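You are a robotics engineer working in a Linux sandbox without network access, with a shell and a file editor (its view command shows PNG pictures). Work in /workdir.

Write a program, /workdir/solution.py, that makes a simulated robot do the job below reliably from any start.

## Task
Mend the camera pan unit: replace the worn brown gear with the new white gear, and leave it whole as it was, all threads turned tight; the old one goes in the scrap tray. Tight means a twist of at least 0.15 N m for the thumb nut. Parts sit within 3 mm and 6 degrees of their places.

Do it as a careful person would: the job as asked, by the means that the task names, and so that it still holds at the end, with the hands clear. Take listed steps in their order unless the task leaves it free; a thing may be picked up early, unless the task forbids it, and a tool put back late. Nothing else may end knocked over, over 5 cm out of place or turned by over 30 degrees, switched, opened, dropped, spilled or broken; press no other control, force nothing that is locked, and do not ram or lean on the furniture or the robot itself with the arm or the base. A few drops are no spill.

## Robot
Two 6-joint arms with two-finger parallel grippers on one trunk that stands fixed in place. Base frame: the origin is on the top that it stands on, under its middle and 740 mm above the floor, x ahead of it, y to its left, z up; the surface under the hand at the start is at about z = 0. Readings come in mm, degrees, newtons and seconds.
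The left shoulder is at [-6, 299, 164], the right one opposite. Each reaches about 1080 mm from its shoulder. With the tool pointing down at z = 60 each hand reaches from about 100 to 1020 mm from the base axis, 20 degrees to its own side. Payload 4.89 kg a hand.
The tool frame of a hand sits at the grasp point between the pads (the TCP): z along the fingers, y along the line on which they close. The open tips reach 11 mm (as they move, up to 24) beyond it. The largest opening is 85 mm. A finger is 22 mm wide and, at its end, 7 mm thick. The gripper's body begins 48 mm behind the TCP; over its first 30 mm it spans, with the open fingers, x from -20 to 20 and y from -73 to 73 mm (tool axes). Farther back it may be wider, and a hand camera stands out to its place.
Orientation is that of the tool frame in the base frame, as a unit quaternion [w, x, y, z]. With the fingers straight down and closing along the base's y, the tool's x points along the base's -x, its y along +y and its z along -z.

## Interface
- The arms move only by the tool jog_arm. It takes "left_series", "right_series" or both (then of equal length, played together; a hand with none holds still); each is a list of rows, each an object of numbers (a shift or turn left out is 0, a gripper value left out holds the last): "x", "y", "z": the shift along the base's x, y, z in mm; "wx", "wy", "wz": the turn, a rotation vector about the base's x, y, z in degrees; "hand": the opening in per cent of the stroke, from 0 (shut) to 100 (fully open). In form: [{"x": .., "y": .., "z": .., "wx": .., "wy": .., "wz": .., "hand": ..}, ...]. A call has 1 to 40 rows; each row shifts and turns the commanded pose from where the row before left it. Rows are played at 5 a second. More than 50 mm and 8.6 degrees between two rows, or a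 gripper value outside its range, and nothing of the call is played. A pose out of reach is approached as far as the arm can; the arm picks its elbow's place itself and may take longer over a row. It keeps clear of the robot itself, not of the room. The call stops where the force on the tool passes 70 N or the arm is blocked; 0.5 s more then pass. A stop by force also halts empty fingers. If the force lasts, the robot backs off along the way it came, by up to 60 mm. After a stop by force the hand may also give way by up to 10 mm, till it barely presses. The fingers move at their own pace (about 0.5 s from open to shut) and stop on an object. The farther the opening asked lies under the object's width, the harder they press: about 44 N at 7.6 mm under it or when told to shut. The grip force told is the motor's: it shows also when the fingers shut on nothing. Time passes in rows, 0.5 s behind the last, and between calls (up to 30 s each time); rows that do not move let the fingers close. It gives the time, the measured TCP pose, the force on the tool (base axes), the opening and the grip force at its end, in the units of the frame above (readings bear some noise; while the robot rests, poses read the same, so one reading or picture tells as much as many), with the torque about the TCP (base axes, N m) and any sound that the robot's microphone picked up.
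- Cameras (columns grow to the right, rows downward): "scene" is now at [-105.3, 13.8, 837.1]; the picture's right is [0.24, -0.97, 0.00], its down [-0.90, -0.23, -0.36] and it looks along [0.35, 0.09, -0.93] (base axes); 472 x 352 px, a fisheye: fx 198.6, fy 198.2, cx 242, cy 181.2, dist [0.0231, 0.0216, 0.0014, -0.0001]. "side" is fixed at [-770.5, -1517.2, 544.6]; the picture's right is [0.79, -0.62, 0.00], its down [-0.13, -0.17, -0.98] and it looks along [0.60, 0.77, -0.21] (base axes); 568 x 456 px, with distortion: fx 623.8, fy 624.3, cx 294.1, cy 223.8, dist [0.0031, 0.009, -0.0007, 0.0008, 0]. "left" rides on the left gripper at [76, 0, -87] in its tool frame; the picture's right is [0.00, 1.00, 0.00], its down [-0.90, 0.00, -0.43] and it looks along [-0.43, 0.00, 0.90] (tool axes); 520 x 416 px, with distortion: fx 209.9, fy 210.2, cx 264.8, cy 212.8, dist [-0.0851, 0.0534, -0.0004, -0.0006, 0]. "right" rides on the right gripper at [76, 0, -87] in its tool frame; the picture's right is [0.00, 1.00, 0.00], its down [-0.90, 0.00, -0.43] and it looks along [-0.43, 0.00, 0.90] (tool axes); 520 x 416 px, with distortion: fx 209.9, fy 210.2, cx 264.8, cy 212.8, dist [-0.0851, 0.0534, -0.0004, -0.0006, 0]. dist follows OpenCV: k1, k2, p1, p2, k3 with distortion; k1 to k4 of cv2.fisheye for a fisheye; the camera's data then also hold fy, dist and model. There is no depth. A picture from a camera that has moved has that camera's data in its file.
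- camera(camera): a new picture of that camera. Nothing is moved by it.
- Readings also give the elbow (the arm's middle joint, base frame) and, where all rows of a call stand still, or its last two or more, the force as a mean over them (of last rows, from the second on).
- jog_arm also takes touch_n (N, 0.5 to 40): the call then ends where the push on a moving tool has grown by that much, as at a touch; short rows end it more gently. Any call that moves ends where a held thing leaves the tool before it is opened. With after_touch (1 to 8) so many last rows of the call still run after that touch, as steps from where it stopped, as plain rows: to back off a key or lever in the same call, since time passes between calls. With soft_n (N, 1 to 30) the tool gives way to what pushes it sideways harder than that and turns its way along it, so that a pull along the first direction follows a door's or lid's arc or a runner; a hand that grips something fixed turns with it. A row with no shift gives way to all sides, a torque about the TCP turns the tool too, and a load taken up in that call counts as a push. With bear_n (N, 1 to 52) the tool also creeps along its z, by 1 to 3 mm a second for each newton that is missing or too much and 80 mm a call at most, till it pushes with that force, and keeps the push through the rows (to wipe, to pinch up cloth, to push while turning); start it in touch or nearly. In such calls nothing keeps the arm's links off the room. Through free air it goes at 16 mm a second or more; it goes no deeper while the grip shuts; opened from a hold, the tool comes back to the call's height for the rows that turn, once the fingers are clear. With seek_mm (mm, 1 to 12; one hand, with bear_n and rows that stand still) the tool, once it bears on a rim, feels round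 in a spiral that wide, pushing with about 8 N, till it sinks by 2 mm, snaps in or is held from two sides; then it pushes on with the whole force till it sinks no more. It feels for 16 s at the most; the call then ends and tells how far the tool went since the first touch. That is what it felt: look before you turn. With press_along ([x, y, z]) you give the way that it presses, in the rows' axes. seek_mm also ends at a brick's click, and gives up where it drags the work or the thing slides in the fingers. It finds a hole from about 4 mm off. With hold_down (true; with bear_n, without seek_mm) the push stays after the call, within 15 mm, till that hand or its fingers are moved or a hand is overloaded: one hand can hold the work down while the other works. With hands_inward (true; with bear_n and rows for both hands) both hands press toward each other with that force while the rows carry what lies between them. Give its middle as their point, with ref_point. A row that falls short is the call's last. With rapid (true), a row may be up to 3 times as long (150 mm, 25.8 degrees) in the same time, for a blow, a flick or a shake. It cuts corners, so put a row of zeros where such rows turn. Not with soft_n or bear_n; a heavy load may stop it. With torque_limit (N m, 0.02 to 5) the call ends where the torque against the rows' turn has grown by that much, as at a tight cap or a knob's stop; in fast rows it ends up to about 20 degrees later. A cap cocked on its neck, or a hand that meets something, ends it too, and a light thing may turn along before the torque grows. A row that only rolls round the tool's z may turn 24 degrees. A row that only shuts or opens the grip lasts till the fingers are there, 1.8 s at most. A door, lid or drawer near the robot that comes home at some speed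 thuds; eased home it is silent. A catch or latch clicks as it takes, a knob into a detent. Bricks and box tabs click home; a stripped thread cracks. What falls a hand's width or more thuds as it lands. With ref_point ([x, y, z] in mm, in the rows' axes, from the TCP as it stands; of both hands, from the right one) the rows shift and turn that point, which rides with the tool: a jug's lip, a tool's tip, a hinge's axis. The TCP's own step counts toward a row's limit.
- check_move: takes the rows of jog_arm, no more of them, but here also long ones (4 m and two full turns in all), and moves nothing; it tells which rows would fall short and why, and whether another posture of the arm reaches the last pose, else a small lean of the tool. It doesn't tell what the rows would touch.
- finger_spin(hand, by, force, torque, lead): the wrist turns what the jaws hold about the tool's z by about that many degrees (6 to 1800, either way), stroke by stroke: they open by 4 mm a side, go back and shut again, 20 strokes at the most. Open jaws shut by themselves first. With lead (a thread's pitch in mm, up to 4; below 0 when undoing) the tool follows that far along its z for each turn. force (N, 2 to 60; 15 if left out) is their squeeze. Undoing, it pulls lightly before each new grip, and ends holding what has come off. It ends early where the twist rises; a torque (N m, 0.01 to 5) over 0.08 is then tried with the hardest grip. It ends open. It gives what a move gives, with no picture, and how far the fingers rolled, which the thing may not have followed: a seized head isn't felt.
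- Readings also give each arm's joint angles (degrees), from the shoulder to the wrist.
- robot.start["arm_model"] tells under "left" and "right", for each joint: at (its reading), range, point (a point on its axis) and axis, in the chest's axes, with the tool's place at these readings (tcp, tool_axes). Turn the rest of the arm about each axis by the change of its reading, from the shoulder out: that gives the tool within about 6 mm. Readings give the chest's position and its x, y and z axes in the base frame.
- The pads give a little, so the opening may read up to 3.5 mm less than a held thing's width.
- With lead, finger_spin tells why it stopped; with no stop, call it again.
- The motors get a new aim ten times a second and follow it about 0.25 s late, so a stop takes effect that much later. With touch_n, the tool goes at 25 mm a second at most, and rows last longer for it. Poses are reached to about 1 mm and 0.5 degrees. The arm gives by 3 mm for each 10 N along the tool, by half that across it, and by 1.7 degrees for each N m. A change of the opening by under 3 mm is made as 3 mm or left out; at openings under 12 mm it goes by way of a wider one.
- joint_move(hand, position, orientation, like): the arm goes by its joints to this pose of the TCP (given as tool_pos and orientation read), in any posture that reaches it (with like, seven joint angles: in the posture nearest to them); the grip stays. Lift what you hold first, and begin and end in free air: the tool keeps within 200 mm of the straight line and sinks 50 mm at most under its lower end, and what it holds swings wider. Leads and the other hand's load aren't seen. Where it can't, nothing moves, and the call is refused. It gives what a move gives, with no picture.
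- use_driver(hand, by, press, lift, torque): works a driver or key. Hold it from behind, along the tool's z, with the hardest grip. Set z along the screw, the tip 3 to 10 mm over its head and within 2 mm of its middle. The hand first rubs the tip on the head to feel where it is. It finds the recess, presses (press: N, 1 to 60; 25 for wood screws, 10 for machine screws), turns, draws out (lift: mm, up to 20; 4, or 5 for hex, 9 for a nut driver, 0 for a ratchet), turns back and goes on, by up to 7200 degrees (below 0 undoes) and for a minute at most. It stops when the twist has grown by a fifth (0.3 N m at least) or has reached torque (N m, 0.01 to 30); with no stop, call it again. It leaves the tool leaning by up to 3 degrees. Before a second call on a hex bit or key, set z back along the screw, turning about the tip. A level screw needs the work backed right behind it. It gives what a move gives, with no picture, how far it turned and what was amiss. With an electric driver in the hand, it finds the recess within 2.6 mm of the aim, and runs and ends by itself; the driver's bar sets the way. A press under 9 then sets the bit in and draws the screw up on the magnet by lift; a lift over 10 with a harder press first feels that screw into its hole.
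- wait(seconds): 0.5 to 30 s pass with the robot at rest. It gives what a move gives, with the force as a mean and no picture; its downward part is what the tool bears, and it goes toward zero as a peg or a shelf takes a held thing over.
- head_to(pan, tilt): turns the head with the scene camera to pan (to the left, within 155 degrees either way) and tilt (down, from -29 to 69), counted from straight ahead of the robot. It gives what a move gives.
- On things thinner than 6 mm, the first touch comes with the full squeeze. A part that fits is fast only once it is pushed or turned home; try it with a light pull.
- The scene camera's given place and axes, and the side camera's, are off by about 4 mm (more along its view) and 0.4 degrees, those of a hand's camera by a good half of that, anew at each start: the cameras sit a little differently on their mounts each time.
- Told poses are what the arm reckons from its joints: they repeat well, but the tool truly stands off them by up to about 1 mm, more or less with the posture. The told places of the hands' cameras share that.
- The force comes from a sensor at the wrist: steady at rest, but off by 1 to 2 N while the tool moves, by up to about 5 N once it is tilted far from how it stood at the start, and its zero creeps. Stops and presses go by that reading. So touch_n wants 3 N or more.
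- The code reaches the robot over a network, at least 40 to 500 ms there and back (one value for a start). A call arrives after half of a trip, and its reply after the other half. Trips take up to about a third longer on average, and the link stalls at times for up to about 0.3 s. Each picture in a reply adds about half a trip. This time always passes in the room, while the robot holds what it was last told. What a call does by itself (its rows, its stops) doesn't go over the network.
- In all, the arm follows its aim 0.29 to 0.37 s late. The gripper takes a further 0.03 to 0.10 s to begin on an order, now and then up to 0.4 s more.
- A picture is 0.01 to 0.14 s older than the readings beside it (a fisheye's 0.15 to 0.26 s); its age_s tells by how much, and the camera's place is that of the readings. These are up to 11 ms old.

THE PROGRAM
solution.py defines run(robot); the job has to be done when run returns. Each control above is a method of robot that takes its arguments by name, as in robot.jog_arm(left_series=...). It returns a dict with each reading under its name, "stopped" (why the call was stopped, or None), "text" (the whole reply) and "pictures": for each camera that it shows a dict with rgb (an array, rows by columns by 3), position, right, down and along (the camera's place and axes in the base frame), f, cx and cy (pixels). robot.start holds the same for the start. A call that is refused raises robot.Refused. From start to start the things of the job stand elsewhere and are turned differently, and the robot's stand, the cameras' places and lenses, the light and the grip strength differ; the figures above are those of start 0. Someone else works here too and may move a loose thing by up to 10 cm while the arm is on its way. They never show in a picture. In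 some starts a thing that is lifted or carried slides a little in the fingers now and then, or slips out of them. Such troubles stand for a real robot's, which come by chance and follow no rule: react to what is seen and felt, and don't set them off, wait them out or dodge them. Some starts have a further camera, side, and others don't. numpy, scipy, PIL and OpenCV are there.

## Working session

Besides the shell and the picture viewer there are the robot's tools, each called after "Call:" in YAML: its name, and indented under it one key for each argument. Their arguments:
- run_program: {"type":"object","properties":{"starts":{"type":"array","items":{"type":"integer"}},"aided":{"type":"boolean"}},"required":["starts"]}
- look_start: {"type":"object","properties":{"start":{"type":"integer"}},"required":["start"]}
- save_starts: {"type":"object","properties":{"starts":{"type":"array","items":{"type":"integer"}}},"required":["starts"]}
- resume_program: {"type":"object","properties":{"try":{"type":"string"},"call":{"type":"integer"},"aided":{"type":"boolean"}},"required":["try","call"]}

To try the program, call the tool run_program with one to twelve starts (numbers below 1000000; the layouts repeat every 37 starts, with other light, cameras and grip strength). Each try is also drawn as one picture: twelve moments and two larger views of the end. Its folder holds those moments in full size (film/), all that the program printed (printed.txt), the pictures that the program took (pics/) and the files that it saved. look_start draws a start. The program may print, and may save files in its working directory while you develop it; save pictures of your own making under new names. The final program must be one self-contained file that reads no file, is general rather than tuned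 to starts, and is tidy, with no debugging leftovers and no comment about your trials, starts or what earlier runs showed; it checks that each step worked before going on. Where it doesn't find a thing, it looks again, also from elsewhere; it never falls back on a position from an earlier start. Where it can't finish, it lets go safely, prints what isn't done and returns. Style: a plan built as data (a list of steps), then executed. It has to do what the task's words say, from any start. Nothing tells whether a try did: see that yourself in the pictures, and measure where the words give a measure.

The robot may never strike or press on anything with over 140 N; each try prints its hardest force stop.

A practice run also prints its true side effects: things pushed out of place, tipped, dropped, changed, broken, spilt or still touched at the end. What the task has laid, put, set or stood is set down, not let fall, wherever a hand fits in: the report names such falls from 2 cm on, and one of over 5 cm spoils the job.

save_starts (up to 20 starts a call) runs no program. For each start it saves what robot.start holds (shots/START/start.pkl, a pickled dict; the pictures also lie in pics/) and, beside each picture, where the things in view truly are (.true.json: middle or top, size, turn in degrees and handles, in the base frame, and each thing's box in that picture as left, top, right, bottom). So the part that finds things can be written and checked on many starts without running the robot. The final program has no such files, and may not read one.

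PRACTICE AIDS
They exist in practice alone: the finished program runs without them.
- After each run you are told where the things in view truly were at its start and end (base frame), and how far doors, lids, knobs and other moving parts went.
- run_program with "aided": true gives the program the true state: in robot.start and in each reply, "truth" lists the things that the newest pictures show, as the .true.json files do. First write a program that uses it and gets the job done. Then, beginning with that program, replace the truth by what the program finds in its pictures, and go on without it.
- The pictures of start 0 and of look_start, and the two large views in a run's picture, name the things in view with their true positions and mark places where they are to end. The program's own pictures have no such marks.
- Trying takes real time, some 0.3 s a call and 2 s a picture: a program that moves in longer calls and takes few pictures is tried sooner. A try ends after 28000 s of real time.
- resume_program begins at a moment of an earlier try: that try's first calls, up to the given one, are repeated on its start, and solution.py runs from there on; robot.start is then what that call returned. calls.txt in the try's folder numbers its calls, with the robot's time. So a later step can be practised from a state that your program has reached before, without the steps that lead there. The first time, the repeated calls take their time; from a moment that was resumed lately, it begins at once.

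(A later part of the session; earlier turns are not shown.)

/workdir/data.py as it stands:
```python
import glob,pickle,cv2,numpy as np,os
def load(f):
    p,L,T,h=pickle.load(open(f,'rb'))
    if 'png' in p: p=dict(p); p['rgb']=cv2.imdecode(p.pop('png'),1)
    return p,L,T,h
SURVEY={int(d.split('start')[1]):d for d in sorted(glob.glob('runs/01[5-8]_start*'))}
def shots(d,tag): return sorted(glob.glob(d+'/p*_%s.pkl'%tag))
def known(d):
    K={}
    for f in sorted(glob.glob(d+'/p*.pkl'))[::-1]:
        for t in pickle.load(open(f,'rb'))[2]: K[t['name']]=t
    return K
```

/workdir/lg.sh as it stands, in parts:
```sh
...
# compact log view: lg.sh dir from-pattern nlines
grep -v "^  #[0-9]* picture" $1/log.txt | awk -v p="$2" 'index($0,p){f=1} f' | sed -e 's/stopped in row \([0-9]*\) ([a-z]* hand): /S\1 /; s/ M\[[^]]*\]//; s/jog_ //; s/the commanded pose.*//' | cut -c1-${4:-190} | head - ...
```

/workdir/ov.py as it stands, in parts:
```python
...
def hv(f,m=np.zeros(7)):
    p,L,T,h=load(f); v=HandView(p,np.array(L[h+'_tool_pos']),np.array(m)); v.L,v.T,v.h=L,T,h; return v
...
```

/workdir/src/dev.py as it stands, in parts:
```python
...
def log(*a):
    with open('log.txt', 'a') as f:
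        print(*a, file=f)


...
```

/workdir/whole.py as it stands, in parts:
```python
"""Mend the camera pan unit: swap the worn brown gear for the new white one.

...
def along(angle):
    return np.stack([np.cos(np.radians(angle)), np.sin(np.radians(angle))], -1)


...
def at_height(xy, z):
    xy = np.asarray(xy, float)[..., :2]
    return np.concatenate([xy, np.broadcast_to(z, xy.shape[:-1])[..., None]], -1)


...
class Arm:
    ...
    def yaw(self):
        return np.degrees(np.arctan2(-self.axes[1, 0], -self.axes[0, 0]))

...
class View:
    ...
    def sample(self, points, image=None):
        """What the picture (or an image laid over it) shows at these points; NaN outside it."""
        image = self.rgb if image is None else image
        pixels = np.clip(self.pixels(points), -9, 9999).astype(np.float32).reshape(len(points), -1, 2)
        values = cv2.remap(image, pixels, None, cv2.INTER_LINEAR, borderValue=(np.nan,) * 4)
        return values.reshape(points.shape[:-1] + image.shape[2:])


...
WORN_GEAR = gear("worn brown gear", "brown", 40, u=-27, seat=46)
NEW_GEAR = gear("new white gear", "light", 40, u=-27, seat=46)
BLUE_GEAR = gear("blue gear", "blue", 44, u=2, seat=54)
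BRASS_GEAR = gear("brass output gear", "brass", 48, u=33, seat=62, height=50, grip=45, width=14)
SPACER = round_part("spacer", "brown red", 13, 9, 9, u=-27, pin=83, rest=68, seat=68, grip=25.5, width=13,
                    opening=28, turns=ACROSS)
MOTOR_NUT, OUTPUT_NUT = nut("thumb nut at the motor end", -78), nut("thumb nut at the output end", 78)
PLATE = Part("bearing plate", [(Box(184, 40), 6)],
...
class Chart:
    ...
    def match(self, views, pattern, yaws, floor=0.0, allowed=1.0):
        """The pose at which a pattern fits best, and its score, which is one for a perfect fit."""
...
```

```bash
cd /workdir && sed -i "s/s\/the commanded pose.\*\/\//s\/hardest press of base[^|]*| stops so far: [0-9]*\/\/; s\/the commanded pose.*\/\//" lg.sh; cat lg.sh; ./lg.sh runs/026_start57 "#278" 30 200 | grep -v "share \|match"; echo; ./lg.sh runs/026_start57 "== take_off blue" 30 200 | grep -v "share \|match"; echo ----; ./lg.sh runs/026_start40 "== take_off bearing" 30 200 | grep -v "share \|match"; ./lg.sh runs/026_start40 "== put_on bearing" 70 200 | grep -v "share "
```

```text
#!/bin/bash
# compact log view: lg.sh dir from-pattern nlines
grep -v "^  #[0-9]* picture" $1/log.txt | awk -v p="$2" 'index($0,p){f=1} f' | sed -e 's/stopped in row \([0-9]*\) ([a-z]* hand): /S\1 /; s/ M\[[^]]*\]//; s/jog_ //; s/hardest press of base[^|]*| stops so far: [0-9]*//; s/the commanded pose.*//' | cut -c1-${4:-190} | head -${3:-100}
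  #278 716s r [349.8, 29.7, 134.6] yaw 67.2 F[-0.1, 0.1, -0.2] w43.9  
  #281 718s r [349.2, 29.3, 184.0] yaw 67.2 F[-0.1, 0.0, -0.7] w43.9  
  #282 719s r [336.3, 66.2, 184.0] yaw 67.2 F[0.0, -0.4, -0.4] w43.9  
  #283 720s r [336.8, 66.1, 134.7] yaw 67.2 F[-0.2, -0.3, 0.2] w43.9  
   > find blue gear (307.14 -4.85 yaw 7.34 z 0.0)
     T blue gear [307.0, -4.0, 11.0] 8.0 0 [0.0, 22.0]
  !! straddle blue gear OutOfReach('the right hand has no room or reach')
  !! take blue gear OutOfReach('the right hand has no room or reach')
  !! put_on blue gear OutOfReach('the right hand has no room or reach')
== recover 
  #285 721s r [336.8, 66.1, 134.8] yaw 67.2 F[0.0, -0.2, 0.2] w58.0  
  #286 722s r [336.7, 66.3, 184.8] yaw 67.2 F[0.0, 0.1, -0.7] w58.0  
== put_on blue gear
== withdraw 
  #287 725s r [199.6, -99.4, 420.0] yaw 60.0 F[-0.4, -0.2, 0.0] w58.0  
  #288 727s r [64.0, -145.8, 679.4] yaw 59.9 F[-0.8, -0.3, -1.0] w58.0  
  #289 729s l [199.6, 100.1, 419.1] yaw -60.0 F[0.0, -1.3, -1.0] w29.9  
  #291 732s l [189.1, -72.2, 174.1] yaw -82.7 F[0.5, -0.1, -1.0] w29.9  
   > find pan unit (180.31 2.72 yaw 7.58 z 0.0)
     T pan unit housing [180.0, 3.0, 48.0] 7.0 0 [0.0, 96.0]
== take blue gear
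  #294 733s l [317.3, -80.0, 185.0] yaw -82.7 F[0.1, -1.1, -1.2] w29.9  

== take_off blue gear
== take blue gear
  #149 557s r [170.3, 78.7, 174.8] yaw 97.2 F[0.4, 0.5, 0.2] w29.9  
   > find pan unit (180.40 2.65 yaw 7.40 z 0.0)
     T pan unit housing [180.0, 3.0, 48.0] 7.0 0 [0.0, 96.0]
  #152 561s r [182.7, 2.9, 185.6] yaw 7.2 F[-0.6, 0.5, -0.4] w29.9  
  #153 562s r [182.1, 2.8, 115.4] yaw 7.3 F[-0.3, 0.2, -0.5] w29.9  
  #155 564s r [182.1, 3.1, 86.6] yaw 7.3 F[0.0, 0.2, -0.1] w29.9 {'touch_n': 5.0} 
   > straddle blue gear 0.0
  #156 566s r [182.1, 3.1, 86.6] yaw 7.3 F[0.2, 0.1, 0.3] w12.5  
  #157 568s r [181.7, 3.0, 118.7] yaw 7.3 F[-0.2, -0.1, -0.8] w12.5  
  #158 570s r [181.7, 2.8, 185.3] yaw 7.3 F[-0.1, -0.3, -0.9] w12.5  
== park 
  #160 571s r [320.5, -39.7, 185.0] yaw 7.3 F[-0.4, 0.2, -0.3] w12.5  
  #161 573s r [320.2, -40.0, 61.4] yaw 7.3 F[-0.2, 0.1, -0.5] w12.5  
  #162 576s r [320.5, -40.0, 32.9] yaw 7.3 F[0.0, 0.3, 0.5] w12.5 {'touch_n': 3.5} S13 TOUCH
  #163 577s r [319.5, -39.8, 32.9] yaw 7.3 F[0.2, 0.4, -0.1] w29.9  
  #164 579s r [319.7, -40.0, 185.0] yaw 7.3 F[-0.1, -0.3, -0.5] w29.9  
== scrap worn brown gear
  #166 582s r [67.3, 223.8, 174.5] yaw 40.1 F[0.1, -0.2, -0.4] w29.9  
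   > find scrap tray (15.00 177.50 yaw 70.00 z 0.0)
     T scrap tray [15.0, 177.0, 9.0] -111.0 0 [0.0, 18.0]
== take worn brown gear
  #169 584s r [169.8, 78.5, 174.5] yaw 97.5 F[-0.1, 0.4, 0.1] w29.9  
   > find pan unit (180.04 2.36 yaw 7.41 z 0.0)
----
== take_off bearing plate
== take bearing plate
  #86 463s l [236.1, -85.6, 174.8] yaw 55.4 F[0.3, -0.6, -0.3] w34.3  
   > find pan unit (192.38 -147.74 yaw -34.47 z 0.0)
     T pan unit housing [192.0, -148.0, 48.0] -35.0 0 [0.0, 96.0]
  #89 467s l [193.1, -147.8, 185.1] yaw -34.7 F[0.4, -0.2, -0.8] w55.6  
  #90 468s l [192.8, -147.9, 145.0] yaw -34.7 F[0.2, -0.8, -0.1] w55.6  
  #92 471s l [192.8, -147.8, 101.9] yaw -34.7 F[0.0, -1.0, -0.1] w55.6 {'touch_n': 5.0} 
   > straddle bearing plate 0.0
  #93 473s l [192.8, -147.7, 101.9] yaw -34.7 F[-0.1, -0.6, -0.2] w40.0  
  #94 475s l [192.7, -147.7, 127.2] yaw -34.7 F[-0.3, -0.6, -1.0] w0.0  S8 the held thing left the tool
  !! take bearing plate Trouble('the bearing plate slipped out of the fingers')
  !! take_off bearing plate Trouble('the bearing plate slipped out of the fingers')
== recover 
  #95 476s l [192.7, -147.7, 127.2] yaw -34.7 F[-0.2, -0.8, -1.1] w14.0  
  #96 477s l [192.6, -147.6, 184.8] yaw -34.7 F[-0.1, -0.7, -0.9] w14.0  
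== take_off bearing plate
== take bearing plate
  #98 481s l [235.8, -85.0, 174.5] yaw 55.2 F[-0.3, -1.3, -0.6] w14.0  
   > find pan unit (192.26 -147.59 yaw -34.54 z 0.0)
     T pan unit housing [192.0, -148.0, 48.0] -35.0 0 [0.0, 96.0]
  #101 484s l [192.8, -147.5, 185.0] yaw -34.4 F[0.4, -0.5, -0.6] w55.1  
  #102 485s l [192.9, -147.7, 144.7] yaw -34.7 F[0.0, -0.7, -0.1] w55.1  
  #104 488s l [192.7, -147.9, 101.7] yaw -34.7 F[0.0, -0.6, -0.1] w55.1 {'touch_n': 5.0} 
   > straddle bearing plate 0.0
  #105 490s l [192.7, -147.9, 101.6] yaw -34.7 F[0.3, -1.2, -0.2] w40.0  
== put_on bearing plate
  #295 756s l [235.6, -84.5, 174.7] yaw 55.1 F[-0.2, -0.8, -0.4] w28.1  
     match (192.41 -147.76 yaw -34.61 z 0.0) score 0.95
   > find pan unit (192.51 -147.73 yaw -34.60 z 0.0)
     T pan unit housing [192.0, -148.0, 48.0] -35.0 0 [0.0, 96.0]
== take bearing plate
  #298 758s l [408.8, -286.6, 184.8] yaw 25.1 F[0.2, -0.8, -0.6] w28.1  
  #299 759s l [408.8, -288.2, 135.2] yaw 25.1 F[-0.1, -0.7, -0.5] w28.1  
     match (340.50 -320.20 yaw -64.68 z 0.0) score 0.94
   > find bearing plate (339.73 -319.66 yaw -64.64 z 0.0)
     T bearing plate [339.0, -320.0, 3.0] -65.0 0 [0.0, 6.0]
  #302 761s l [408.9, -288.1, 185.2] yaw 25.1 F[0.0, -0.8, -1.3] w28.1  
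  #303 764s l [339.8, -318.5, 184.8] yaw -64.7 F[0.2, -0.6, -0.7] w54.9  
  #304 766s l [339.1, -319.7, 38.6] yaw -64.7 F[0.1, -1.0, -0.5] w54.9  
  #306 767s l [339.4, -319.7, 24.0] yaw -64.7 F[-0.2, -0.8, -0.4] w54.9 {'touch_n': 5.0} 
   > straddle bearing plate 0.0
  #307 769s l [339.3, -319.7, 24.1] yaw -64.7 F[-0.5, -0.3, -0.1] w40.0  
  #308 771s l [339.2, -319.1, 184.7] yaw -64.7 F[0.0, -0.8, -1.9] w40.0  
== fit bearing plate
  #310 773s l [192.8, -147.1, 185.2] yaw -34.6 F[1.0, -0.4, -0.7] w38.0  
  #311 774s l [192.7, -147.4, 176.8] yaw -34.6 F[-0.1, -1.0, -0.4] w0.0  S1 the held thing left the tool
  !! fit bearing plate Trouble('the bearing plate slipped out of the fingers')
  !! put_on bearing plate Trouble('the bearing plate slipped out of the fingers')
== recover 
  #312 775s l [192.7, -147.5, 176.5] yaw -34.6 F[-0.1, -1.2, -0.3] w14.0  
== put_on bearing plate
  #314 778s l [235.4, -85.2, 175.4] yaw 55.5 F[0.1, -0.8, -0.9] w14.0  
     match (192.51 -147.73 yaw -34.60 z 0.0) score 0.95
   > find pan unit (192.44 -147.82 yaw -34.63 z 0.0)
     T pan unit housing [192.0, -148.0, 48.0] -35.0 0 [0.0, 96.0]
== take bearing plate
  #317 780s l [235.5, -85.1, 175.2] yaw 55.4 F[-0.2, -0.9, -0.9] w14.0  
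     match (192.44 -147.82 yaw -34.63 z 0.0) score 0.95
   > find pan unit (192.56 -147.69 yaw -34.68 z 0.0)
     T pan unit housing [192.0, -148.0, 48.0] -35.0 0 [0.0, 96.0]
  #320 783s l [192.5, -147.3, 185.3] yaw -34.4 F[0.2, -0.6, -0.9] w55.1  
  #321 784s l [192.6, -148.2, 145.7] yaw -35.0 F[-0.1, -0.9, -0.5] w54.9  
  #323 787s l [192.5, -148.0, 102.5] yaw -35.0 F[0.0, -0.8, -0.4] w54.9 {'touch_n': 5.0} 
   > straddle bearing plate 0.0
  #324 789s l [192.5, -147.9, 102.6] yaw -34.7 F[0.6, -0.1, 0.0] w4.7  
  !! take bearing plate Trouble('the fingers did not close on the bearing plate')
  !! put_on bearing plate Trouble('the fingers did not close on the bearing plate')
== recover 
  #325 790s l [192.5, -147.9, 102.5] yaw -34.7 F[0.3, -0.9, -0.3] w18.7  
  #326 792s l [192.4, -147.8, 184.9] yaw -34.7 F[-0.3, -0.8, -1.2] w18.7  
== put_on bearing plate
  #328 795s l [235.7, -85.5, 174.9] yaw 55.0 F[-0.6, -1.2, -0.7] w18.7  
     match (192.56 -147.69 yaw -34.68 z 0.0) score 0.95
   > find pan unit (192.59 -147.80 yaw -34.60 z 0.0)
     T pan unit housing [192.0, -148.0, 48.0] -35.0 0 [0.0, 96.0]
== take bearing plate
  #331 796s l [235.6, -84.5, 184.6] yaw 55.5 F[-0.4, -1.1, -1.4] w18.7  
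  #332 797s l [235.5, -84.9, 135.2] yaw 55.5 F[0.1, -1.0, -0.6] w18.7  
     match (75.20 -264.90 yaw -34.55 z 0.0) score 0.00
     match (280.20 -52.40 yaw -4.55 z 0.0) score 0.54
  #335 800s l [235.5, -84.5, 184.5] yaw 55.5 F[-0.3, -0.7, -1.1] w18.7  
  #336 801s l [235.5, -84.5, 280.0] yaw 55.5 F[-0.2, -1.1, -1.4] w18.7  
     match (75.20 -264.90 yaw -34.55 z 0.0) score 0.00
     match (127.70 -237.40 yaw -34.55 z 0.0) score 0.79
  #339 804s l [170.1, -174.8, 185.0] yaw 55.2 F[0.3, -0.7, -0.4] w18.7  
  #340 805s l [170.4, -175.1, 134.4] yaw 55.2 F[-0.1, -0.9, -0.6] w18.7  
     match (127.70 -234.90 yaw -34.55 z 0.0) score 0.82
```

View /workdir/runs/026_start40/film.png

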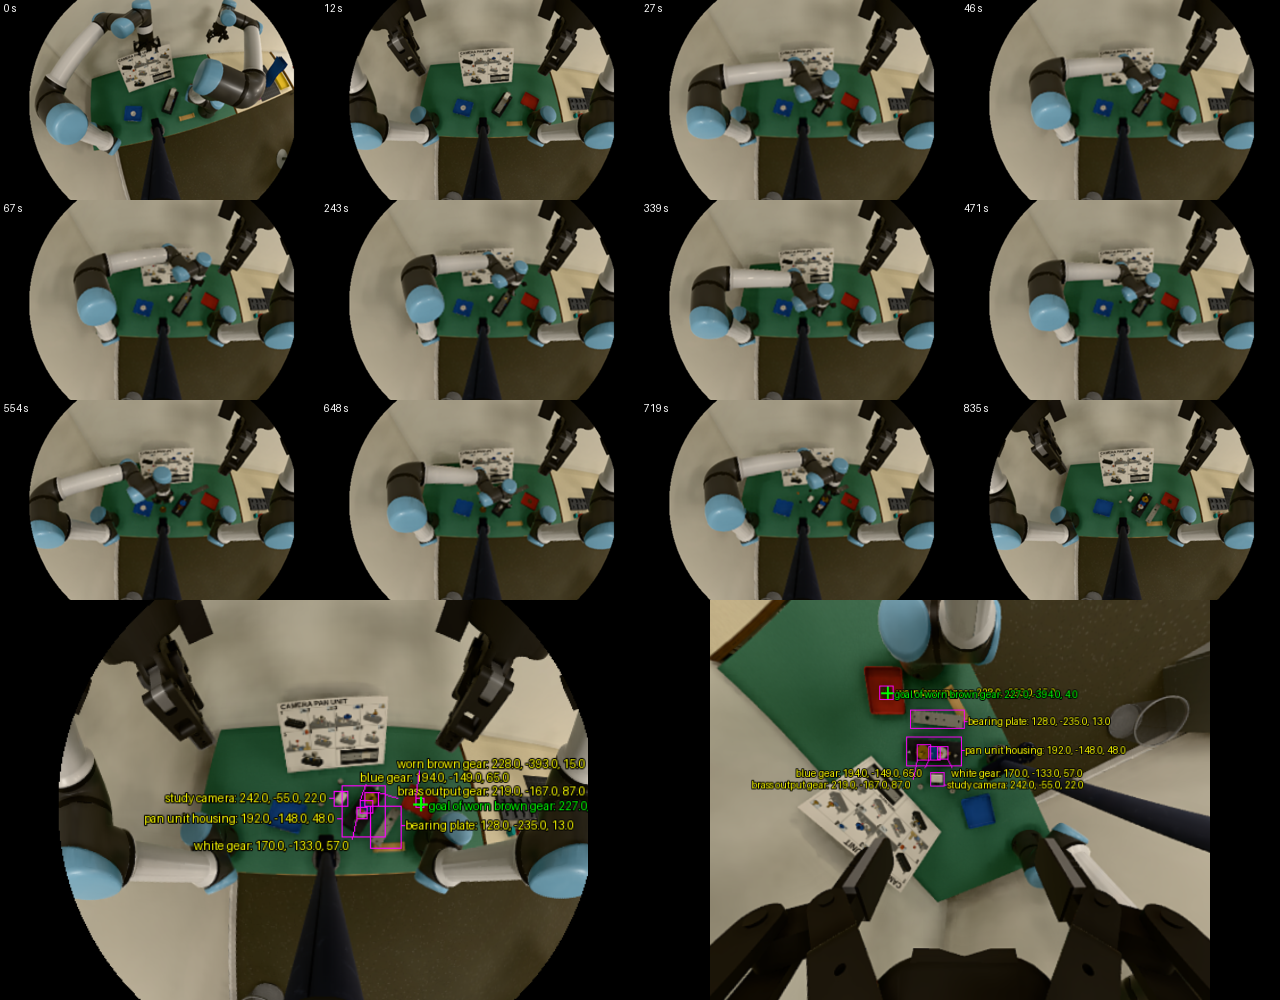

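```bash
cd /workdir && cat > sl.py <<'E'
"""slides: height of the TCP above the held part's true foot, at straddle/fit pictures, and touch heights"""
import sys,re,glob
G={'study':38,'thumb':29.6,'bearing':24,'spacer':25.5,'brass':45,'blue':33,'worn':33,'new':33}
R={'study':102.5,'thumb':89.5,'bearing':78,'spacer':68,'brass':62,'blue':54,'new':46}
for d in sys.argv[1:]:
    part=mode=None; out=[]; last=None
    for l in open(d+'/log.txt'):
        m=re.match(r'== (\w+) ?(\w*)',l)
        if m:
            if m[1] in('take',): part=m[2]; mode='scrap' if last=='scrap' else None
            if m[1] in('park','fit'): mode=m[1]
            if m[1] in ('scrap','take_off','put_on','tighten'): last=m[1]; mode=None
        m=re.search(r'\[[-\d.]+, [-\d.]+, ([-\d.]+)\] yaw.*w([\d.]+) .*touch_n\': 3.5.*TOUCH',l)
        if m and part and mode:
            z=float(m[1]); base={'park':0,'scrap':4}.get(mode) if mode!='fit' else R[part]
            out.append('%s:%s%+.1f'%(part[:3],mode[0],z-base-G[part])); mode=None
        if 'left the tool' in l: out.append('%s:OUT'%(part or '?')[:3])
    print(d.split('/')[-1],' '.join(out))
E
python3 sl.py runs/020_start0 runs/025_start0 runs/026*
```

```text
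020_start0 stu:p+0.3 thu:p-1.3 thu:p-1.1 bea:p+1.1 spa:p+0.3 bra:p+1.1 blu:p-0.1 wor:s+0.2 new:p-0.5 new:f+35.3 blu:f+28.6 bra:f+18.3 spa:OUT spa:p-0.1 spa:f-0.3 bea:f+18.4 bea:OUT
025_start0 bea:f-0.9 thu:f+3.1 thu:p+3.3 thu:f+1.1 thu:f-0.9 stu:p-0.1 stu:p-0.2 stu:p+0.1 stu:p-0.5 stu:f+2.9 stu:f+9.5 stu:p+10.0
026_start40 stu:p+0.5 thu:p-1.4 thu:p-1.4 bea:OUT bea:p+0.2 spa:p-0.4 bra:p+0.2 blu:p+0.1 wor:s-0.6 new:f+0.7 blu:f-0.5 bra:f+0.7 spa:f+0.5 bea:OUT
026_start45 
026_start51 stu:p+0.3 thu:p-2.3 thu:p+0.1
026_start53 stu:p-0.7 thu:p-0.7 thu:p-1.5 bea:p+0.8 spa:p-0.2 bra:p-0.3 blu:p-0.1 wor:s+0.2 new:f+0.2 blu:f+27.1 bra:f-0.5 spa:f-0.2 bea:f-0.2 thu:f-0.9 thu:f-0.1 stu:f-0.9
026_start57 stu:p+0.3 thu:p-1.5 thu:p-0.4 bea:OUT bea:p-0.1 spa:p-0.5 bra:p+0.5 blu:p-0.1 wor:s-0.3 new:f+0.2
026_start59 stu:p+0.3 thu:p-2.2 thu:p+0.1 bea:p+0.8 spa:p-0.7 bra:p+0.0 blu:p-0.3 wor:s-0.4 new:f+34.5 blu:f+0.0 bra:f+0.4 bra:f+0.0 bra:f-0.1 bra:f+0.1 bra:f-0.4 bra:f-0.2 spa:f-0.5 bea:f-0.5 thu:f-0.1 thu:f+0.1 stu:f+0.0
026_start62 stu:p+0.9 thu:p-1.9 thu:p-2.2 bea:p+0.7 spa:p+0.0 bra:p+0.1 blu:p+0.2 wor:s+0.0 new:f+0.1 blu:f+0.0
026_start67 stu:p-0.4 thu:p+0.0 thu:p-1.5 bea:p-0.7 spa:p-0.8 bra:p+0.8 blu:p+0.4 wor:s+0.4 new:f+18.7 blu:f+27.3
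```

```bash
cd /workdir && cat src/x_lift.py | head -60; grep -n "left the tool\|T plate" runs/024_start0/log.txt | cut -c1-170 | head -80
```

```text
NUTS = [(180, 80), (260, 100)]

def resumed(robot):
    robot = Logged(robot)
    if "arm_model" not in robot.start:
        robot.start = dict(robot.start, arm_model={"left": {"point": [[60, 420]]}, "right": {"point": [[60, -420]]}})
    job = Job(robot); b = job.bench
    L, R = job.hands
    R.mount = np.array([-2.6, 0.8, -4.0, -0.24, -0.29, 0.32, -0.3]); L.mount = np.array([2.26, 0.12, -5.85, 0.40, 0.26, -0.01, -0.12])
    L.calibrated = R.calibrated = True
    b.bare = np.full(b.chart.points.shape[:2], 100.0) * (np.abs(b.chart.points - [260, -60]).max(-1) < 200)
    b.seated = {NEW_GEAR, BLUE_GEAR, BRASS_GEAR, SPACER}
    b.poses.update({UNIT: Pose(165.2, -80.5, -59.75), LEAFLET: Pose(382, 3, -93), SPARES_TRAY: Pose(189, 235, -129), SCRAP_TRAY: Pose(349, -318, -90),
                    STUDY_CAMERA: Pose(259, -20, -60), MOTOR_NUT: Pose(*NUTS[0]), OUTPUT_NUT: Pose(*NUTS[1])})
    job.hand = R
    return robot, job, b, R


def plate_truth(robot, h):
    t = robot.known["bearing plate"]
    u = robot.known["pan unit housing"]
    log("     T plate", t["centre"], t["yaw"], "tilt", t["tilt"], t["foot_top_z"], "unit", u["centre"], u["yaw"])
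    return t


def run(robot):
    robot, job, b, h = resumed(robot)
    seat = b.seat(PLATE); yaw = seat.yaw + 180
    h.held, h.turn = PLATE, 180.0
    for k in range(5):
        try:
            h.check_load()
            h.travel(at_height(seat.xy, 144), yaw); break
        except Trouble:
            h.set_opening(55); h.find(PLATE); h.straddle(PLATE, b.poses[PLATE]); h.grip(PLATE); del b.poses[PLATE]; yaw = seat.yaw + h.turn
    h.move(at_height(seat.xy - h.plate_shift() * along(yaw), 140), yaw, within=0.5)
    h.lift_to(99, step=1.0, touch_n=3.5)
    h.set_opening(55); h.held = None
    for k in range(24):
        z = (101.5, 93)[k % 2]
        h.move(at_height(seat.xy, z), yaw, step=4, touch_n=5)
        h.set_opening(0)
        z0 = h.pos[2]; F = []
        for i in range(5):
            ok = h.lift_to(z0 + 5 * (i + 1), step=2.5); F.append(round(float(h.force[2]), 1))
            if not ok: break
        h.picture(); t = robot.known["bearing plate"]
        log("=== lift", k, "grip %.1f" % (z0 - 78), "lifted %.1f" % (h.pos[2] - z0), F, h.stopped, "now grip %.1f" % (h.pos[2] - np.mean(t["foot_top_z"]) + 3), t["centre"], t["tilt"])
        if ok:
            h.lift_to(z0 - 2, step=2, touch_n=4)
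            log("=== down %.1f" % (h.pos[2] - z0), h.width)
        h.set_opening(55)
13:     T plate [166.0, -81.0, 123.0] -60.0 tilt 0 [120.0, 126.0] unit [165.0, -81.0, 48.0] -60.0
26:     T plate [165.0, -81.0, 81.0] -60.0 tilt 0 [78.0, 84.0] unit [165.0, -81.0, 48.0] -60.0
30:     T plate [165.0, -81.0, 81.0] -60.0 tilt 0 [78.0, 84.0] unit [165.0, -81.0, 48.0] -60.0
55:     T plate [165.0, -81.0, 123.0] -60.0 tilt 0 [120.0, 126.0] unit [165.0, -81.0, 48.0] -60.0
66:     T plate [166.0, -81.0, 81.0] -60.0 tilt 0 [78.0, 84.0] unit [165.0, -81.0, 48.0] -60.0
70:     T plate [166.0, -81.0, 81.0] -60.0 tilt 0 [78.0, 84.0] unit [165.0, -81.0, 48.0] -60.0
95:     T plate [166.0, -81.0, 122.0] -60.0 tilt 0 [119.0, 126.0] unit [165.0, -81.0, 48.0] -60.0
114:     T plate [166.0, -81.0, 81.0] -60.0 tilt 0 [77.0, 84.0] unit [165.0, -81.0, 48.0] -60.0
118:     T plate [166.0, -81.0, 81.0] -60.0 tilt 0 [78.0, 84.0] unit [165.0, -81.0, 48.0] -60.0
144:     T plate [165.0, -81.0, 122.0] -60.0 tilt 1 [119.0, 126.0] unit [165.0, -81.0, 48.0] -60.0
154:     T plate [166.0, -80.0, 81.0] -60.0 tilt 1 [77.0, 84.0] unit [165.0, -81.0, 48.0] -60.0
158:     T plate [166.0, -80.0, 81.0] -60.0 tilt 0 [78.0, 84.0] unit [165.0, -81.0, 48.0] -60.0
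183:     T plate [164.0, -79.0, 123.0] -60.0 tilt 0 [120.0, 127.0] unit [165.0, -81.0, 48.0] -60.0
192:     T plate [166.0, -81.0, 81.0] -59.0 tilt 1 [77.0, 85.0] unit [165.0, -81.0, 48.0] -60.0
196:     T plate [166.0, -81.0, 81.0] -59.0 tilt 0 [78.0, 84.0] unit [165.0, -81.0, 48.0] -60.0
222:     T plate [166.0, -82.0, 122.0] -59.0 tilt 0 [119.0, 126.0] unit [165.0, -81.0, 48.0] -60.0
236:     T plate [166.0, -81.0, 87.0] -59.0 tilt 4 [78.0, 96.0] unit [165.0, -81.0, 48.0] -60.0
240:     T plate [165.0, -81.0, 81.0] -59.0 tilt 0 [78.0, 84.0] unit [165.0, -81.0, 48.0] -60.0
265:     T plate [165.0, -81.0, 123.0] -60.0 tilt 0 [119.0, 127.0] unit [165.0, -81.0, 48.0] -60.0
280:     T plate [165.0, -80.0, 81.0] -60.0 tilt 0 [78.0, 84.0] unit [165.0, -81.0, 48.0] -60.0
284:     T plate [165.0, -80.0, 81.0] -60.0 tilt 0 [78.0, 84.0] unit [165.0, -81.0, 48.0] -60.0
309:     T plate [164.0, -80.0, 123.0] -60.0 tilt 0 [119.0, 126.0] unit [165.0, -81.0, 48.0] -60.0
321:     T plate [164.0, -81.0, 90.0] -61.0 tilt 6 [76.0, 103.0] unit [165.0, -81.0, 48.0] -60.0
325:     T plate [165.0, -81.0, 81.0] -60.0 tilt 0 [78.0, 84.0] unit [165.0, -81.0, 48.0] -60.0
351:     T plate [165.0, -81.0, 124.0] -60.0 tilt 1 [120.0, 128.0] unit [165.0, -81.0, 48.0] -60.0
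362:     T plate [165.0, -81.0, 81.0] -60.0 tilt 0 [77.0, 84.0] unit [165.0, -81.0, 48.0] -60.0
366:     T plate [165.0, -81.0, 81.0] -60.0 tilt 0 [78.0, 84.0] unit [165.0, -81.0, 48.0] -60.0
392:     T plate [166.0, -80.0, 123.0] -60.0 tilt 1 [120.0, 127.0] unit [165.0, -81.0, 48.0] -60.0
401:     T plate [166.0, -81.0, 81.0] -60.0 tilt 0 [77.0, 84.0] unit [165.0, -81.0, 48.0] -60.0
405:     T plate [166.0, -81.0, 81.0] -60.0 tilt 0 [78.0, 84.0] unit [165.0, -81.0, 48.0] -60.0
431:     T plate [167.0, -82.0, 123.0] -60.0 tilt 0 [120.0, 127.0] unit [165.0, -81.0, 48.0] -60.0
439:     T plate [165.0, -81.0, 82.0] -60.0 tilt 0 [79.0, 85.0] unit [165.0, -81.0, 48.0] -60.0
443:     T plate [165.0, -81.0, 81.0] -60.0 tilt 0 [78.0, 84.0] unit [165.0, -81.0, 48.0] -60.0
459:  #297 1495s jog_ r [130.2, -102.2, 179.0] yaw 168.3 F[0.5, 0.3, 0.0] M[-0.05, 0.07, 0.01] w0.0  stopped in row 8 (right hand): the held thing left the tool
568:     T plate [80.0, -194.0, 14.0] -38.0 tilt 173 [0.0, 28.0] unit [165.0, -81.0, 48.0] -60.0
575:     T plate [80.0, -194.0, 14.0] -38.0 tilt 173 [0.0, 28.0] unit [165.0, -81.0, 48.0] -60.0
579:     T plate [80.0, -194.0, 14.0] -38.0 tilt 173 [0.0, 28.0] unit [165.0, -81.0, 48.0] -60.0
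687:     T plate [80.0, -194.0, 14.0] -38.0 tilt 173 [0.0, 28.0] unit [165.0, -81.0, 48.0] -60.0
696:     T plate [80.0, -194.0, 14.0] -38.0 tilt 173 [0.0, 28.0] unit [165.0, -81.0, 48.0] -60.0
700:     T plate [80.0, -194.0, 14.0] -38.0 tilt 173 [0.0, 28.0] unit [165.0, -81.0, 48.0] -60.0
808:     T plate [80.0, -194.0, 14.0] -38.0 tilt 173 [0.0, 28.0] unit [165.0, -81.0, 48.0] -60.0
818:     T plate [80.0, -194.0, 14.0] -38.0 tilt 173 [0.0, 28.0] unit [165.0, -81.0, 48.0] -60.0
822:     T plate [80.0, -194.0, 14.0] -38.0 tilt 173 [0.0, 28.0] unit [165.0, -81.0, 48.0] -60.0
930:     T plate [80.0, -194.0, 14.0] -38.0 tilt 173 [0.0, 28.0] unit [165.0, -81.0, 48.0] -60.0
937:     T plate [80.0, -194.0, 14.0] -38.0 tilt 173 [0.0, 28.0] unit [165.0, -81.0, 48.0] -60.0
941:     T plate [80.0, -194.0, 14.0] -38.0 tilt 173 [0.0, 28.0] unit [165.0, -81.0, 48.0] -60.0
```

```bash
cd /workdir && ls runs | tail -14; grep -h "=== lift" runs/02[1-4]*/log.txt | cut -c1-200; ./lg.sh runs/020_start0 "== put_on spacer" 30 | grep -v "match\|outline"; grep -h "left the tool" runs/0*/log.txt | cut -c1-130
```

```text
020_start0
021_start0
022_start0
023_start0
024_start0
025_start0
026_start40
026_start45
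026_start51
026_start53
026_start57
026_start59
026_start62
026_start67
=== lift 0 grip 23.3 lifted 25.4 [-0.7, -1.3, -1.9, -0.7, -0.7] None now grip 23.7 [165.0, -81.0, 106.0] 0
=== lift 1 grip 14.9 lifted 25.5 [-0.3, -0.8, -0.8, -0.6, -0.5] None now grip 15.4 [165.0, -81.0, 106.0] 0
=== lift 2 grip 23.7 lifted 25.0 [-0.8, -0.8, 0.1, -0.4, -1.3] None now grip 24.2 [165.0, -80.0, 106.0] 0
=== lift 3 grip 14.7 lifted 25.1 [-0.6, -0.5, -0.8, -0.6, -0.8] None now grip 15.3 [165.0, -81.0, 105.0] 0
=== lift 4 grip 23.5 lifted 25.3 [-1.0, -1.0, -0.5, -1.2, -1.0] None now grip 23.8 [165.0, -81.0, 106.0] 0
=== lift 5 grip 14.9 lifted 25.5 [-0.8, -0.7, -0.6, -0.6, -0.9] None now grip 15.4 [165.0, -80.0, 106.0] 0
=== lift 6 grip 23.6 lifted 25.5 [-0.7, -1.4, -1.0, -2.3, -1.6] None now grip 24.1 [165.0, -80.0, 106.0] 0
=== lift 7 grip 15.7 lifted 25.3 [-1.4, -0.9, -0.2, -1.5, -1.5] None now grip 16.0 [164.0, -80.0, 106.0] 1
=== lift 8 grip 23.4 lifted 25.2 [-0.4, -0.8, -1.2, -1.3, -0.7] None now grip 23.6 [165.0, -80.0, 106.0] 0
=== lift 9 grip 15.5 lifted 25.2 [-1.5, -0.9, -1.7, -1.2, -1.1] None now grip 15.7 [165.0, -80.0, 106.0] 0
=== lift 10 grip 23.2 lifted 25.0 [-0.9, -1.3, -1.4, -1.3, -1.0] None now grip 23.2 [164.0, -80.0, 106.0] 0
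=== lift 11 grip 14.7 lifted 24.6 [-0.4, 1.5, -0.2, -1.1, -0.8] None now grip 24.8 [166.0, -81.0, 96.0] 0
=== lift 12 grip 23.4 lifted 24.8 [-1.3, -2.3, -2.1, -1.8, -0.9] None now grip 23.7 [165.0, -81.0, 106.0] 0
=== lift 13 grip 14.9 lifted 24.9 [-0.7, -1.8, -1.4, -1.3, -0.7] None now grip 15.3 [165.0, -81.0, 106.0] 1
=== lift 14 grip 23.2 lifted 25.2 [-1.6, -1.5, -1.6, -1.7, -1.3] None now grip 23.9 [165.0, -81.0, 106.0] 0
=== lift 15 grip 15.3 lifted 25.3 [-1.4, -1.7, -1.1, -0.5, -1.1] None now grip 15.6 [165.0, -81.0, 106.0] 0
=== lift 16 grip 23.4 lifted 25.4 [-1.2, -1.1, -1.4, -0.9, -1.5] None now grip 23.8 [165.0, -81.0, 106.0] 0
=== lift 17 grip 15.3 lifted 25.3 [-1.7, -1.6, -1.3, -1.3, -1.5] None now grip 15.6 [165.0, -81.0, 106.0] 0
=== lift 18 grip 23.2 lifted 25.5 [-1.5, -2.5, -2.3, -1.9, -1.3] None now grip 23.7 [166.0, -81.0, 106.0] 0
=== lift 19 grip 14.7 lifted 25.5 [-1.9, -1.7, -2.0, -1.8, -1.2] None now grip 15.2 [165.0, -81.0, 106.0] 0
=== lift 20 grip 23.5 lifted 25.1 [-0.8, -1.0, -1.6, -1.8, -1.4] None now grip 24.1 [165.0, -81.0, 106.0] 0
=== lift 21 grip 14.9 lifted 24.8 [-2.2, -1.5, -1.7, -1.6, -1.6] None now grip 15.2 [165.0, -81.0, 106.0] 0
=== lift 22 grip 23.5 lifted 25.0 [-1.9, -2.0, -2.0, -1.5, -1.7] None now grip 24.5 [164.0, -81.0, 105.0] 0
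=== lift 23 grip 15.2 lifted 24.8 [-1.4, -1.3, -1.7, -1.4, -1.6] None now grip 16.0 [165.0, -80.0, 105.0] 0
== put_on spacer
== take spacer
  #321 849s r [298.5, -25.1, 184.5] yaw -59.9 F[-0.2, 0.9, 0.7] w29.9  
  #322 850s r [298.3, -25.1, 134.7] yaw -59.8 F[-1.1, 1.2, 0.4] w29.9  
  #325 852s r [298.1, -25.1, 185.0] yaw -59.8 F[-0.3, 0.2, -0.3] w30.2  
  #326 853s r [298.0, -25.2, 279.8] yaw -59.8 F[-0.7, 0.3, -0.1] w30.2  
  #329 855s r [297.4, -24.3, 184.8] yaw -59.8 F[-0.2, 0.9, 0.9] w29.9  
  #330 856s r [297.6, -24.3, 135.1] yaw -59.8 F[0.2, 0.3, -0.1] w29.9  
  #333 858s r [297.4, -24.3, 184.5] yaw -59.8 F[-0.6, 0.2, -0.1] w30.2  
  #334 859s r [296.9, -24.6, 280.3] yaw -59.9 F[-0.4, 1.3, 0.0] w30.2  
  #337 861s r [297.7, -23.8, 184.7] yaw -59.9 F[-0.4, 0.4, -0.2] w29.9  
  #338 863s r [297.0, -24.9, 134.6] yaw -59.9 F[-0.4, 1.0, 0.7] w29.9  
  #341 864s r [297.4, -24.2, 184.5] yaw -59.8 F[-0.3, 0.5, -0.4] w30.2  
  #342 866s r [297.0, -24.5, 280.3] yaw -59.9 F[0.1, 0.8, -0.2] w30.2  
  #345 868s r [297.8, -24.8, 184.9] yaw -59.8 F[-0.9, 1.3, 0.0] w29.9  
  #346 869s r [297.3, -24.5, 134.6] yaw -59.8 F[0.1, 0.4, 0.5] w29.9  
   > find spacer (262.53 40.12 yaw -89.84 z 0.0)
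     T orange spacer [260.0, 41.0, 4.0] -90.0 0 [0.0, 9.0]
  #349 871s r [297.0, -24.5, 184.6] yaw -59.9 F[-0.4, 0.6, 0.0] w30.2  
  #354 879s jog_ r [262.2, 39.5, 123.7] yaw -90.1 F[-0.4, 1.4, -0.5] M[-0.19, -0.03, -0.04] w0.0  stopped in row 4 (right hand): t
  #426 1003s jog_ r [164.7, -80.9, 107.6] yaw 120.0 F[-0.7, 0.7, 1.3] M[-0.11, -0.09, 0.02] w0.0 {'bear_n': 5, 'seek_mm': 4} the r
  #19 1013s jog_ r [165.1, -80.0, 116.5] yaw 120.1 F[-1.1, 0.0, 1.2] M[0.0, -0.14, -0.01] w0.0  stopped in row 6 (right hand): the
  #297 1495s jog_ r [130.2, -102.2, 179.0] yaw 168.3 F[0.5, 0.3, 0.0] M[-0.05, 0.07, 0.01] w0.0  stopped in row 8 (right hand): th
  #94 475s jog_ l [192.7, -147.7, 127.2] yaw -34.7 F[-0.3, -0.6, -1.0] M[0.07, -0.06, 0.0] w0.0  stopped in row 8 (left hand): the
  #311 774s jog_ l [192.7, -147.4, 176.8] yaw -34.6 F[-0.1, -1.0, -0.4] M[0.12, -0.02, 0.01] w0.0  stopped in row 1 (left hand): t
  #94 477s jog_ r [180.4, 2.3, 130.5] yaw 7.5 F[0.2, 0.1, -0.7] M[0.0, 0.01, -0.03] w0.0  stopped in row 8 (right hand): the held 
```

```bash
cd /workdir && cat > t23.py <<'E'
from ov import *
def hues(v):
    red, green, blue = np.moveaxis(np.log(cv2.GaussianBlur(v.rgb, (0, 0), 0.8) + 10), -1, 0)
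    tone = np.stack([red - green, blue - green, green], -1)
    greenish = (tone[..., 0] < -0.25) & (np.abs(tone[..., 1] + 0.45) < 0.42) & (green > 3.4)
    mat = np.median(tone[greenish], axis=0)
    return np.dstack([(tone[..., :2] - mat[:2]) * 0.72 / (0.05 - mat[0]), green - mat[2]]).astype(np.float32), mat
P={'brass output gear':('brass',17,5),'blue gear':('blue gear',15,5),'worn brown gear':('worn',14,5),'orange spacer':('spacer',4.7,9),'white gear':('new white',14,5),'thumb nut':('thumb',7.5,18)}
for name,(tag,r,z) in P.items():
    print(name)
    for d in ['runs/020_start0']+sorted(glob.glob('runs/026*')):
        fs=glob.glob(d+'/p*find-'+tag.replace(' ','-')+'*.pkl')[:1]
        if name.startswith('brass'): fs+=[f for f in sorted(glob.glob(d+'/p*find-pan*.pkl'))][6:7]
        for f in fs:
            v=hv(f); H,mat=hues(v)
            ts=[t for t in v.T if t['name']==name]
            if not ts: continue
            t=min(ts,key=lambda t:np.linalg.norm(np.array(t['centre'][:2])-v.position[:2]))
            pts=at_height(np.array(t['centre'][:2])+r*along(np.arange(0,360,10)),t['foot_top_z'][0]+z)
            s=v.sample(pts,H); c=v.sample(pts)
            print('  ',d[-7:],v.h[0],f.split('/')[-1][:14],'hue',np.nanmedian(s,0),'rgb',np.nanmedian(c,0),'mat',mat)
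E
python3 t23.py
```

```text
brass output gear
   _start0 r p300_find-bras hue [ 1.03 -2.06 -0.11] rgb [112.09  79.97   1.01] mat [-0.55 -0.34  4.61]
   _start0 r p087_find-pan- hue [0.75 0.22 0.01] rgb [116.75 107.06  91.24] mat [-0.44 -0.29  4.76]
   start40 l p248_find-bras hue [ 1.08 -1.89 -0.23] rgb [93.08 62.21  0.53] mat [-0.53 -0.37  4.51]
   start40 l p133_find-pan- hue [ 1.10 -2.30 -0.12] rgb [118.26  81.33   0.83] mat [-0.49 -0.35  4.63]
   start51 r p117_find-pan- hue [0.72 0.23 0.16] rgb [87.02 79.18 65.19] mat [-0.74 -0.43  4.32]
   start53 l p240_find-bras hue [ 0.90 -1.51 -0.13] rgb [90.50 68.89  1.29] mat [-0.72 -0.31  4.50]
   start53 l p139_find-pan- hue [ 0.91 -1.77  0.12] rgb [124.29  93.45   3.91] mat [-0.67 -0.29  4.52]
   start57 r p133_find-pan- hue [ 1.01 -1.96  0.25] rgb [155.59 111.49   4.22] mat [-0.58 -0.37  4.55]
   start59 r p238_find-bras hue [ 0.97 -1.48 -0.02] rgb [93.45 66.55  0.67] mat [-0.69 -0.45  4.36]
   start59 r p138_find-pan- hue [ 0.98 -1.76  0.00] rgb [109.87  79.00   0.78] mat [-0.64 -0.40  4.49]
   start62 l p285_find-bras hue [ 0.90 -1.42 -0.08] rgb [83.47 62.72  0.63] mat [-0.77 -0.28  4.37]
   start62 l p141_find-pan- hue [ 0.87 -1.20  0.23] rgb [96.50 72.43  1.39] mat [-0.92 -0.34  4.18]
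   start67 l p278_find-bras hue [ 0.95 -0.82  0.05] rgb [69.29 46.99  0.56] mat [-0.85 -0.65  3.99]
   start67 l p165_find-pan- hue [ 1.00 -1.29  0.28] rgb [113.55  74.59   0.20] mat [-0.79 -0.59  4.16]
blue gear
   _start0 l p274_find-blue hue [-0.60  1.27 -0.25] rgb [ 21.98  62.80 119.03] mat [-0.44 -0.28  4.54]
   start40 l p222_find-blue hue [-0.59  1.17 -0.18] rgb [ 17.39  62.60 114.40] mat [-0.50 -0.36  4.48]
   start53 l p211_find-blue hue [-0.53  0.84 -0.23] rgb [  8.17  55.16 109.15] mat [-0.71 -0.29  4.41]
   start57 l p296_find-blue hue [-0.31  1.06 -0.16] rgb [ 35.33  88.33 158.84] mat [-0.54 -0.31  4.74]
   start59 r p212_find-blue hue [-0.48  0.96 -0.27] rgb [ 7.48 50.19 96.67] mat [-0.71 -0.46  4.37]
   start62 l p213_find-blue hue [-0.32  0.73 -0.25] rgb [ 4.08 43.59 90.81] mat [-0.91 -0.34  4.23]
   start67 l p239_find-blue hue [-0.54  1.05 -0.32] rgb [ 7.84 48.70 86.00] mat [-0.66 -0.54  4.39]
worn brown gear
   _start0 r p176_find-worn hue [ 1.20 -0.73 -0.80] rgb [55.08 31.27  5.10] mat [-0.56 -0.39  4.52]
   start40 l p188_find-worn hue [ 1.30 -0.98 -0.93] rgb [53.35 29.54  3.99] mat [-0.47 -0.34  4.61]
   start53 l p177_find-worn hue [ 1.08 -0.51 -0.67] rgb [57.20 35.97 11.92] mat [-0.64 -0.28  4.50]
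   start57 r p190_find-worn hue [ 1.25 -0.69 -0.65] rgb [75.22 46.33 15.30] mat [-0.45 -0.32  4.68]
   start59 r p176_find-worn hue [ 1.11 -0.59 -0.92] rgb [41.82 23.09  2.00] mat [-0.67 -0.43  4.42]
   start62 l p179_find-worn hue [ 1.06 -0.57 -0.88] rgb [44.41 26.55  4.53] mat [-0.69 -0.27  4.48]
   start67 l p203_find-worn hue [ 1.21 -0.74 -0.85] rgb [53.69 30.25  2.99] mat [-0.56 -0.46  4.54]
orange spacer
   _start0 r p327_find-spac hue [ 1.21 -0.67 -0.31] rgb [107.76  56.91  13.27] mat [-0.60 -0.38  4.50]
   start40 l p274_find-spac hue [ 1.22 -0.56 -0.18] rgb [50.96 63.99 21.33] mat [-0.48 -0.36  4.50]
   start53 l p266_find-spac hue [ 1.13 -0.64 -0.28] rgb [67.67 62.53 17.79] mat [-0.60 -0.26  4.57]
   start59 r p410_find-spac hue [ 1.37 -0.81 -0.10] rgb [128.61  72.23  18.83] mat [-0.57 -0.36  4.46]
white gear
   _start0 l p222_find-new- hue [0.75 0.28 0.54] rgb [138.69 127.20 113.20] mat [-0.52 -0.33  4.38]
   start40 l p196_find-new- hue [0.76 0.30 0.54] rgb [153.57 141.48 122.84] mat [-0.53 -0.37  4.46]
   start53 l p185_find-new- hue [0.64 0.21 0.60] rgb [195.25 198.11 181.75] mat [-0.54 -0.26  4.73]
   start57 r p198_find-new- hue [0.74 0.28 0.66] rgb [213.70 199.83 175.41] mat [-0.50 -0.33  4.69]
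   start59 r p184_find-new- hue [0.72 0.30 0.69] rgb [181.33 172.16 153.83] mat [-0.61 -0.39  4.52]
   start62 l p187_find-new- hue [0.67 0.20 0.55] rgb [132.48 132.76 123.21] mat [-0.71 -0.28  4.41]
   start67 l p211_find-new- hue [0.76 0.35 0.72] rgb [133.02 119.40  95.71] mat [-0.81 -0.62  4.15]
thumb nut
   start53 l p361_find-thum hue [ 0.64  0.14 -0.20] rgb [54.22 60.35 50.12] mat [-0.72 -0.31  4.43]
   start59 r p505_find-thum hue [ 0.72  0.23 -0.11] rgb [78.43 73.67 60.38] mat [-0.62 -0.38  4.54]
```

```bash
cd /workdir && for d in runs/026_start{40,53,57,59,62,67}; do echo $d; awk '/^== (put_on|scrap|take_off)/{s=$2" "$3} /share (light|blue|brass|brown)/&&prev~/T pan unit/{printf "%s %s %s | ", s,$(NF-1),$NF} {prev=$0} END{print ""}' $d/log.txt;  awk '/match/{m=$NF} /outline/{o=$NF} /> find/&&!/pan unit/{printf "%s m%s o%s | ", $3,m,o} END{print ""}' $d/log.txt; grep "> calibrate" $d/log.txt; done
```

```text
runs/026_start40
put_on new light 1.00 | put_on blue blue 0.97 | put_on brass brass 0.98 | put_on spacer red 0.83 | 
scrap m0.96 o1.00 | worn m0.88 o1.00 | new m0.83 o1.00 | blue m1.00 o1.00 | brass m0.97 o1.00 | spacer m0.99 o1.00 | bearing m0.94 o0.92 | bearing m0.82 o0.66 | bearing m0.82 o0.72 | bearing m0.83 o0.69 | bearing m0.84 o0.69 | 
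   > calibrate  ('left', [-2.19, 2.94, -1.95, 0.26, 0.1, -0.1, -0.07], '(192.71 -148.51 yaw -34.39 z 0.0)')
runs/026_start53
put_on new light 1.00 | put_on blue blue 0.97 | put_on brass brass 0.85 | put_on spacer red 0.76 | put_on bearing light 0.95 | put_on thumb light 0.89 | put_on thumb light 0.81 | put_on study light 1.00 | 
scrap m0.94 o0.98 | worn m0.78 o0.79 | new m0.86 o1.00 | blue m0.90 o1.00 | brass m0.84 o1.00 | spacer m0.98 o1.00 | bearing m0.89 o0.92 | thumb m0.93 o1.00 | thumb m0.91 o1.00 | study m0.99 o1.00 | 
   > calibrate  ('left', [0.1, 2.73, -5.04, 0.17, -0.13, -0.35, 0.45], '(255.17 -55.43 yaw 104.20 z 0.0)')
runs/026_start57
put_on new light 1.00 | 
scrap m0.97 o0.97 | worn m0.81 o0.92 | new m0.83 o1.00 | new m0.83 o1.00 | blue m1.00 o1.00 | blue m0.99 o1.00 | blue m1.00 o1.00 | blue m1.00 o1.00 | blue m1.00 o1.00 | blue m1.00 o1.00 | 
   > calibrate  ('right', [-1.47, -0.72, -3.72, 0.26, -0.01, -0.09, -0.36], '(180.13 3.91 yaw 7.33 z 0.0)')
   > calibrate  ('left', [0.39, 0.08, -1.16, 0.3, -0.24, 0.2, -0.62], '(179.90 2.93 yaw 7.53 z 0.0)')
runs/026_start59
put_on new light 1.00 | put_on blue blue 0.98 | put_on brass brass 0.19 | put_on brass brass 0.27 | put_on brass brass 0.27 | put_on brass brass 0.25 | put_on brass brass 0.28 | put_on brass brass 0.43 | put_on spacer red 0.83 | put_on bearing light 0.95 | put_on thumb light 0.88 | put_on thumb light 0.82 | put_on study light 1.00 | 
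scrap m0.89 o1.00 | worn m0.84 o0.92 | new m0.86 o1.00 | blue m1.00 o1.00 | brass m0.70 o1.00 | spacer m0.99 o1.00 | bearing m0.94 o0.92 | thumb m0.90 o1.00 | thumb m0.90 o1.00 | study m0.99 o1.00 | 
   > calibrate  ('right', [2.29, -0.98, -2.85, 0.1, -0.27, 0.16, -0.41], '(243.04 -61.76 yaw -138.02 z 0.0)')
runs/026_start62
put_on new light 1.00 | put_on blue blue 0.95 | 
scrap m0.96 o1.00 | worn m0.88 o0.71 | new m0.87 o1.00 | blue m1.00 o1.00 | 
   > calibrate  ('left', [0.59, -2.07, -6.17, 0.25, -0.19, 0.01, -0.74], '(247.50 -111.74 yaw -37.53 z 0.0)')
runs/026_start67
put_on new light 1.00 | put_on blue blue 0.96 | 
bearing m0.94 o0.92 | scrap m0.94 o1.00 | worn m0.86 o1.00 | new m0.86 o1.00 | blue m0.99 o1.00 | 
   > calibrate  ('left', [-0.37, 2.78, 0.56, 0.25, -0.12, 0.12, -0.27], '(193.14 -233.52 yaw -127.70 z 0.0)')
   > calibrate  ('right', [-3.31, 3.97, -0.05, -0.26, -0.0, 0.22, 0.04], '(191.78 -232.60 yaw -127.65 z 0.0)')
```

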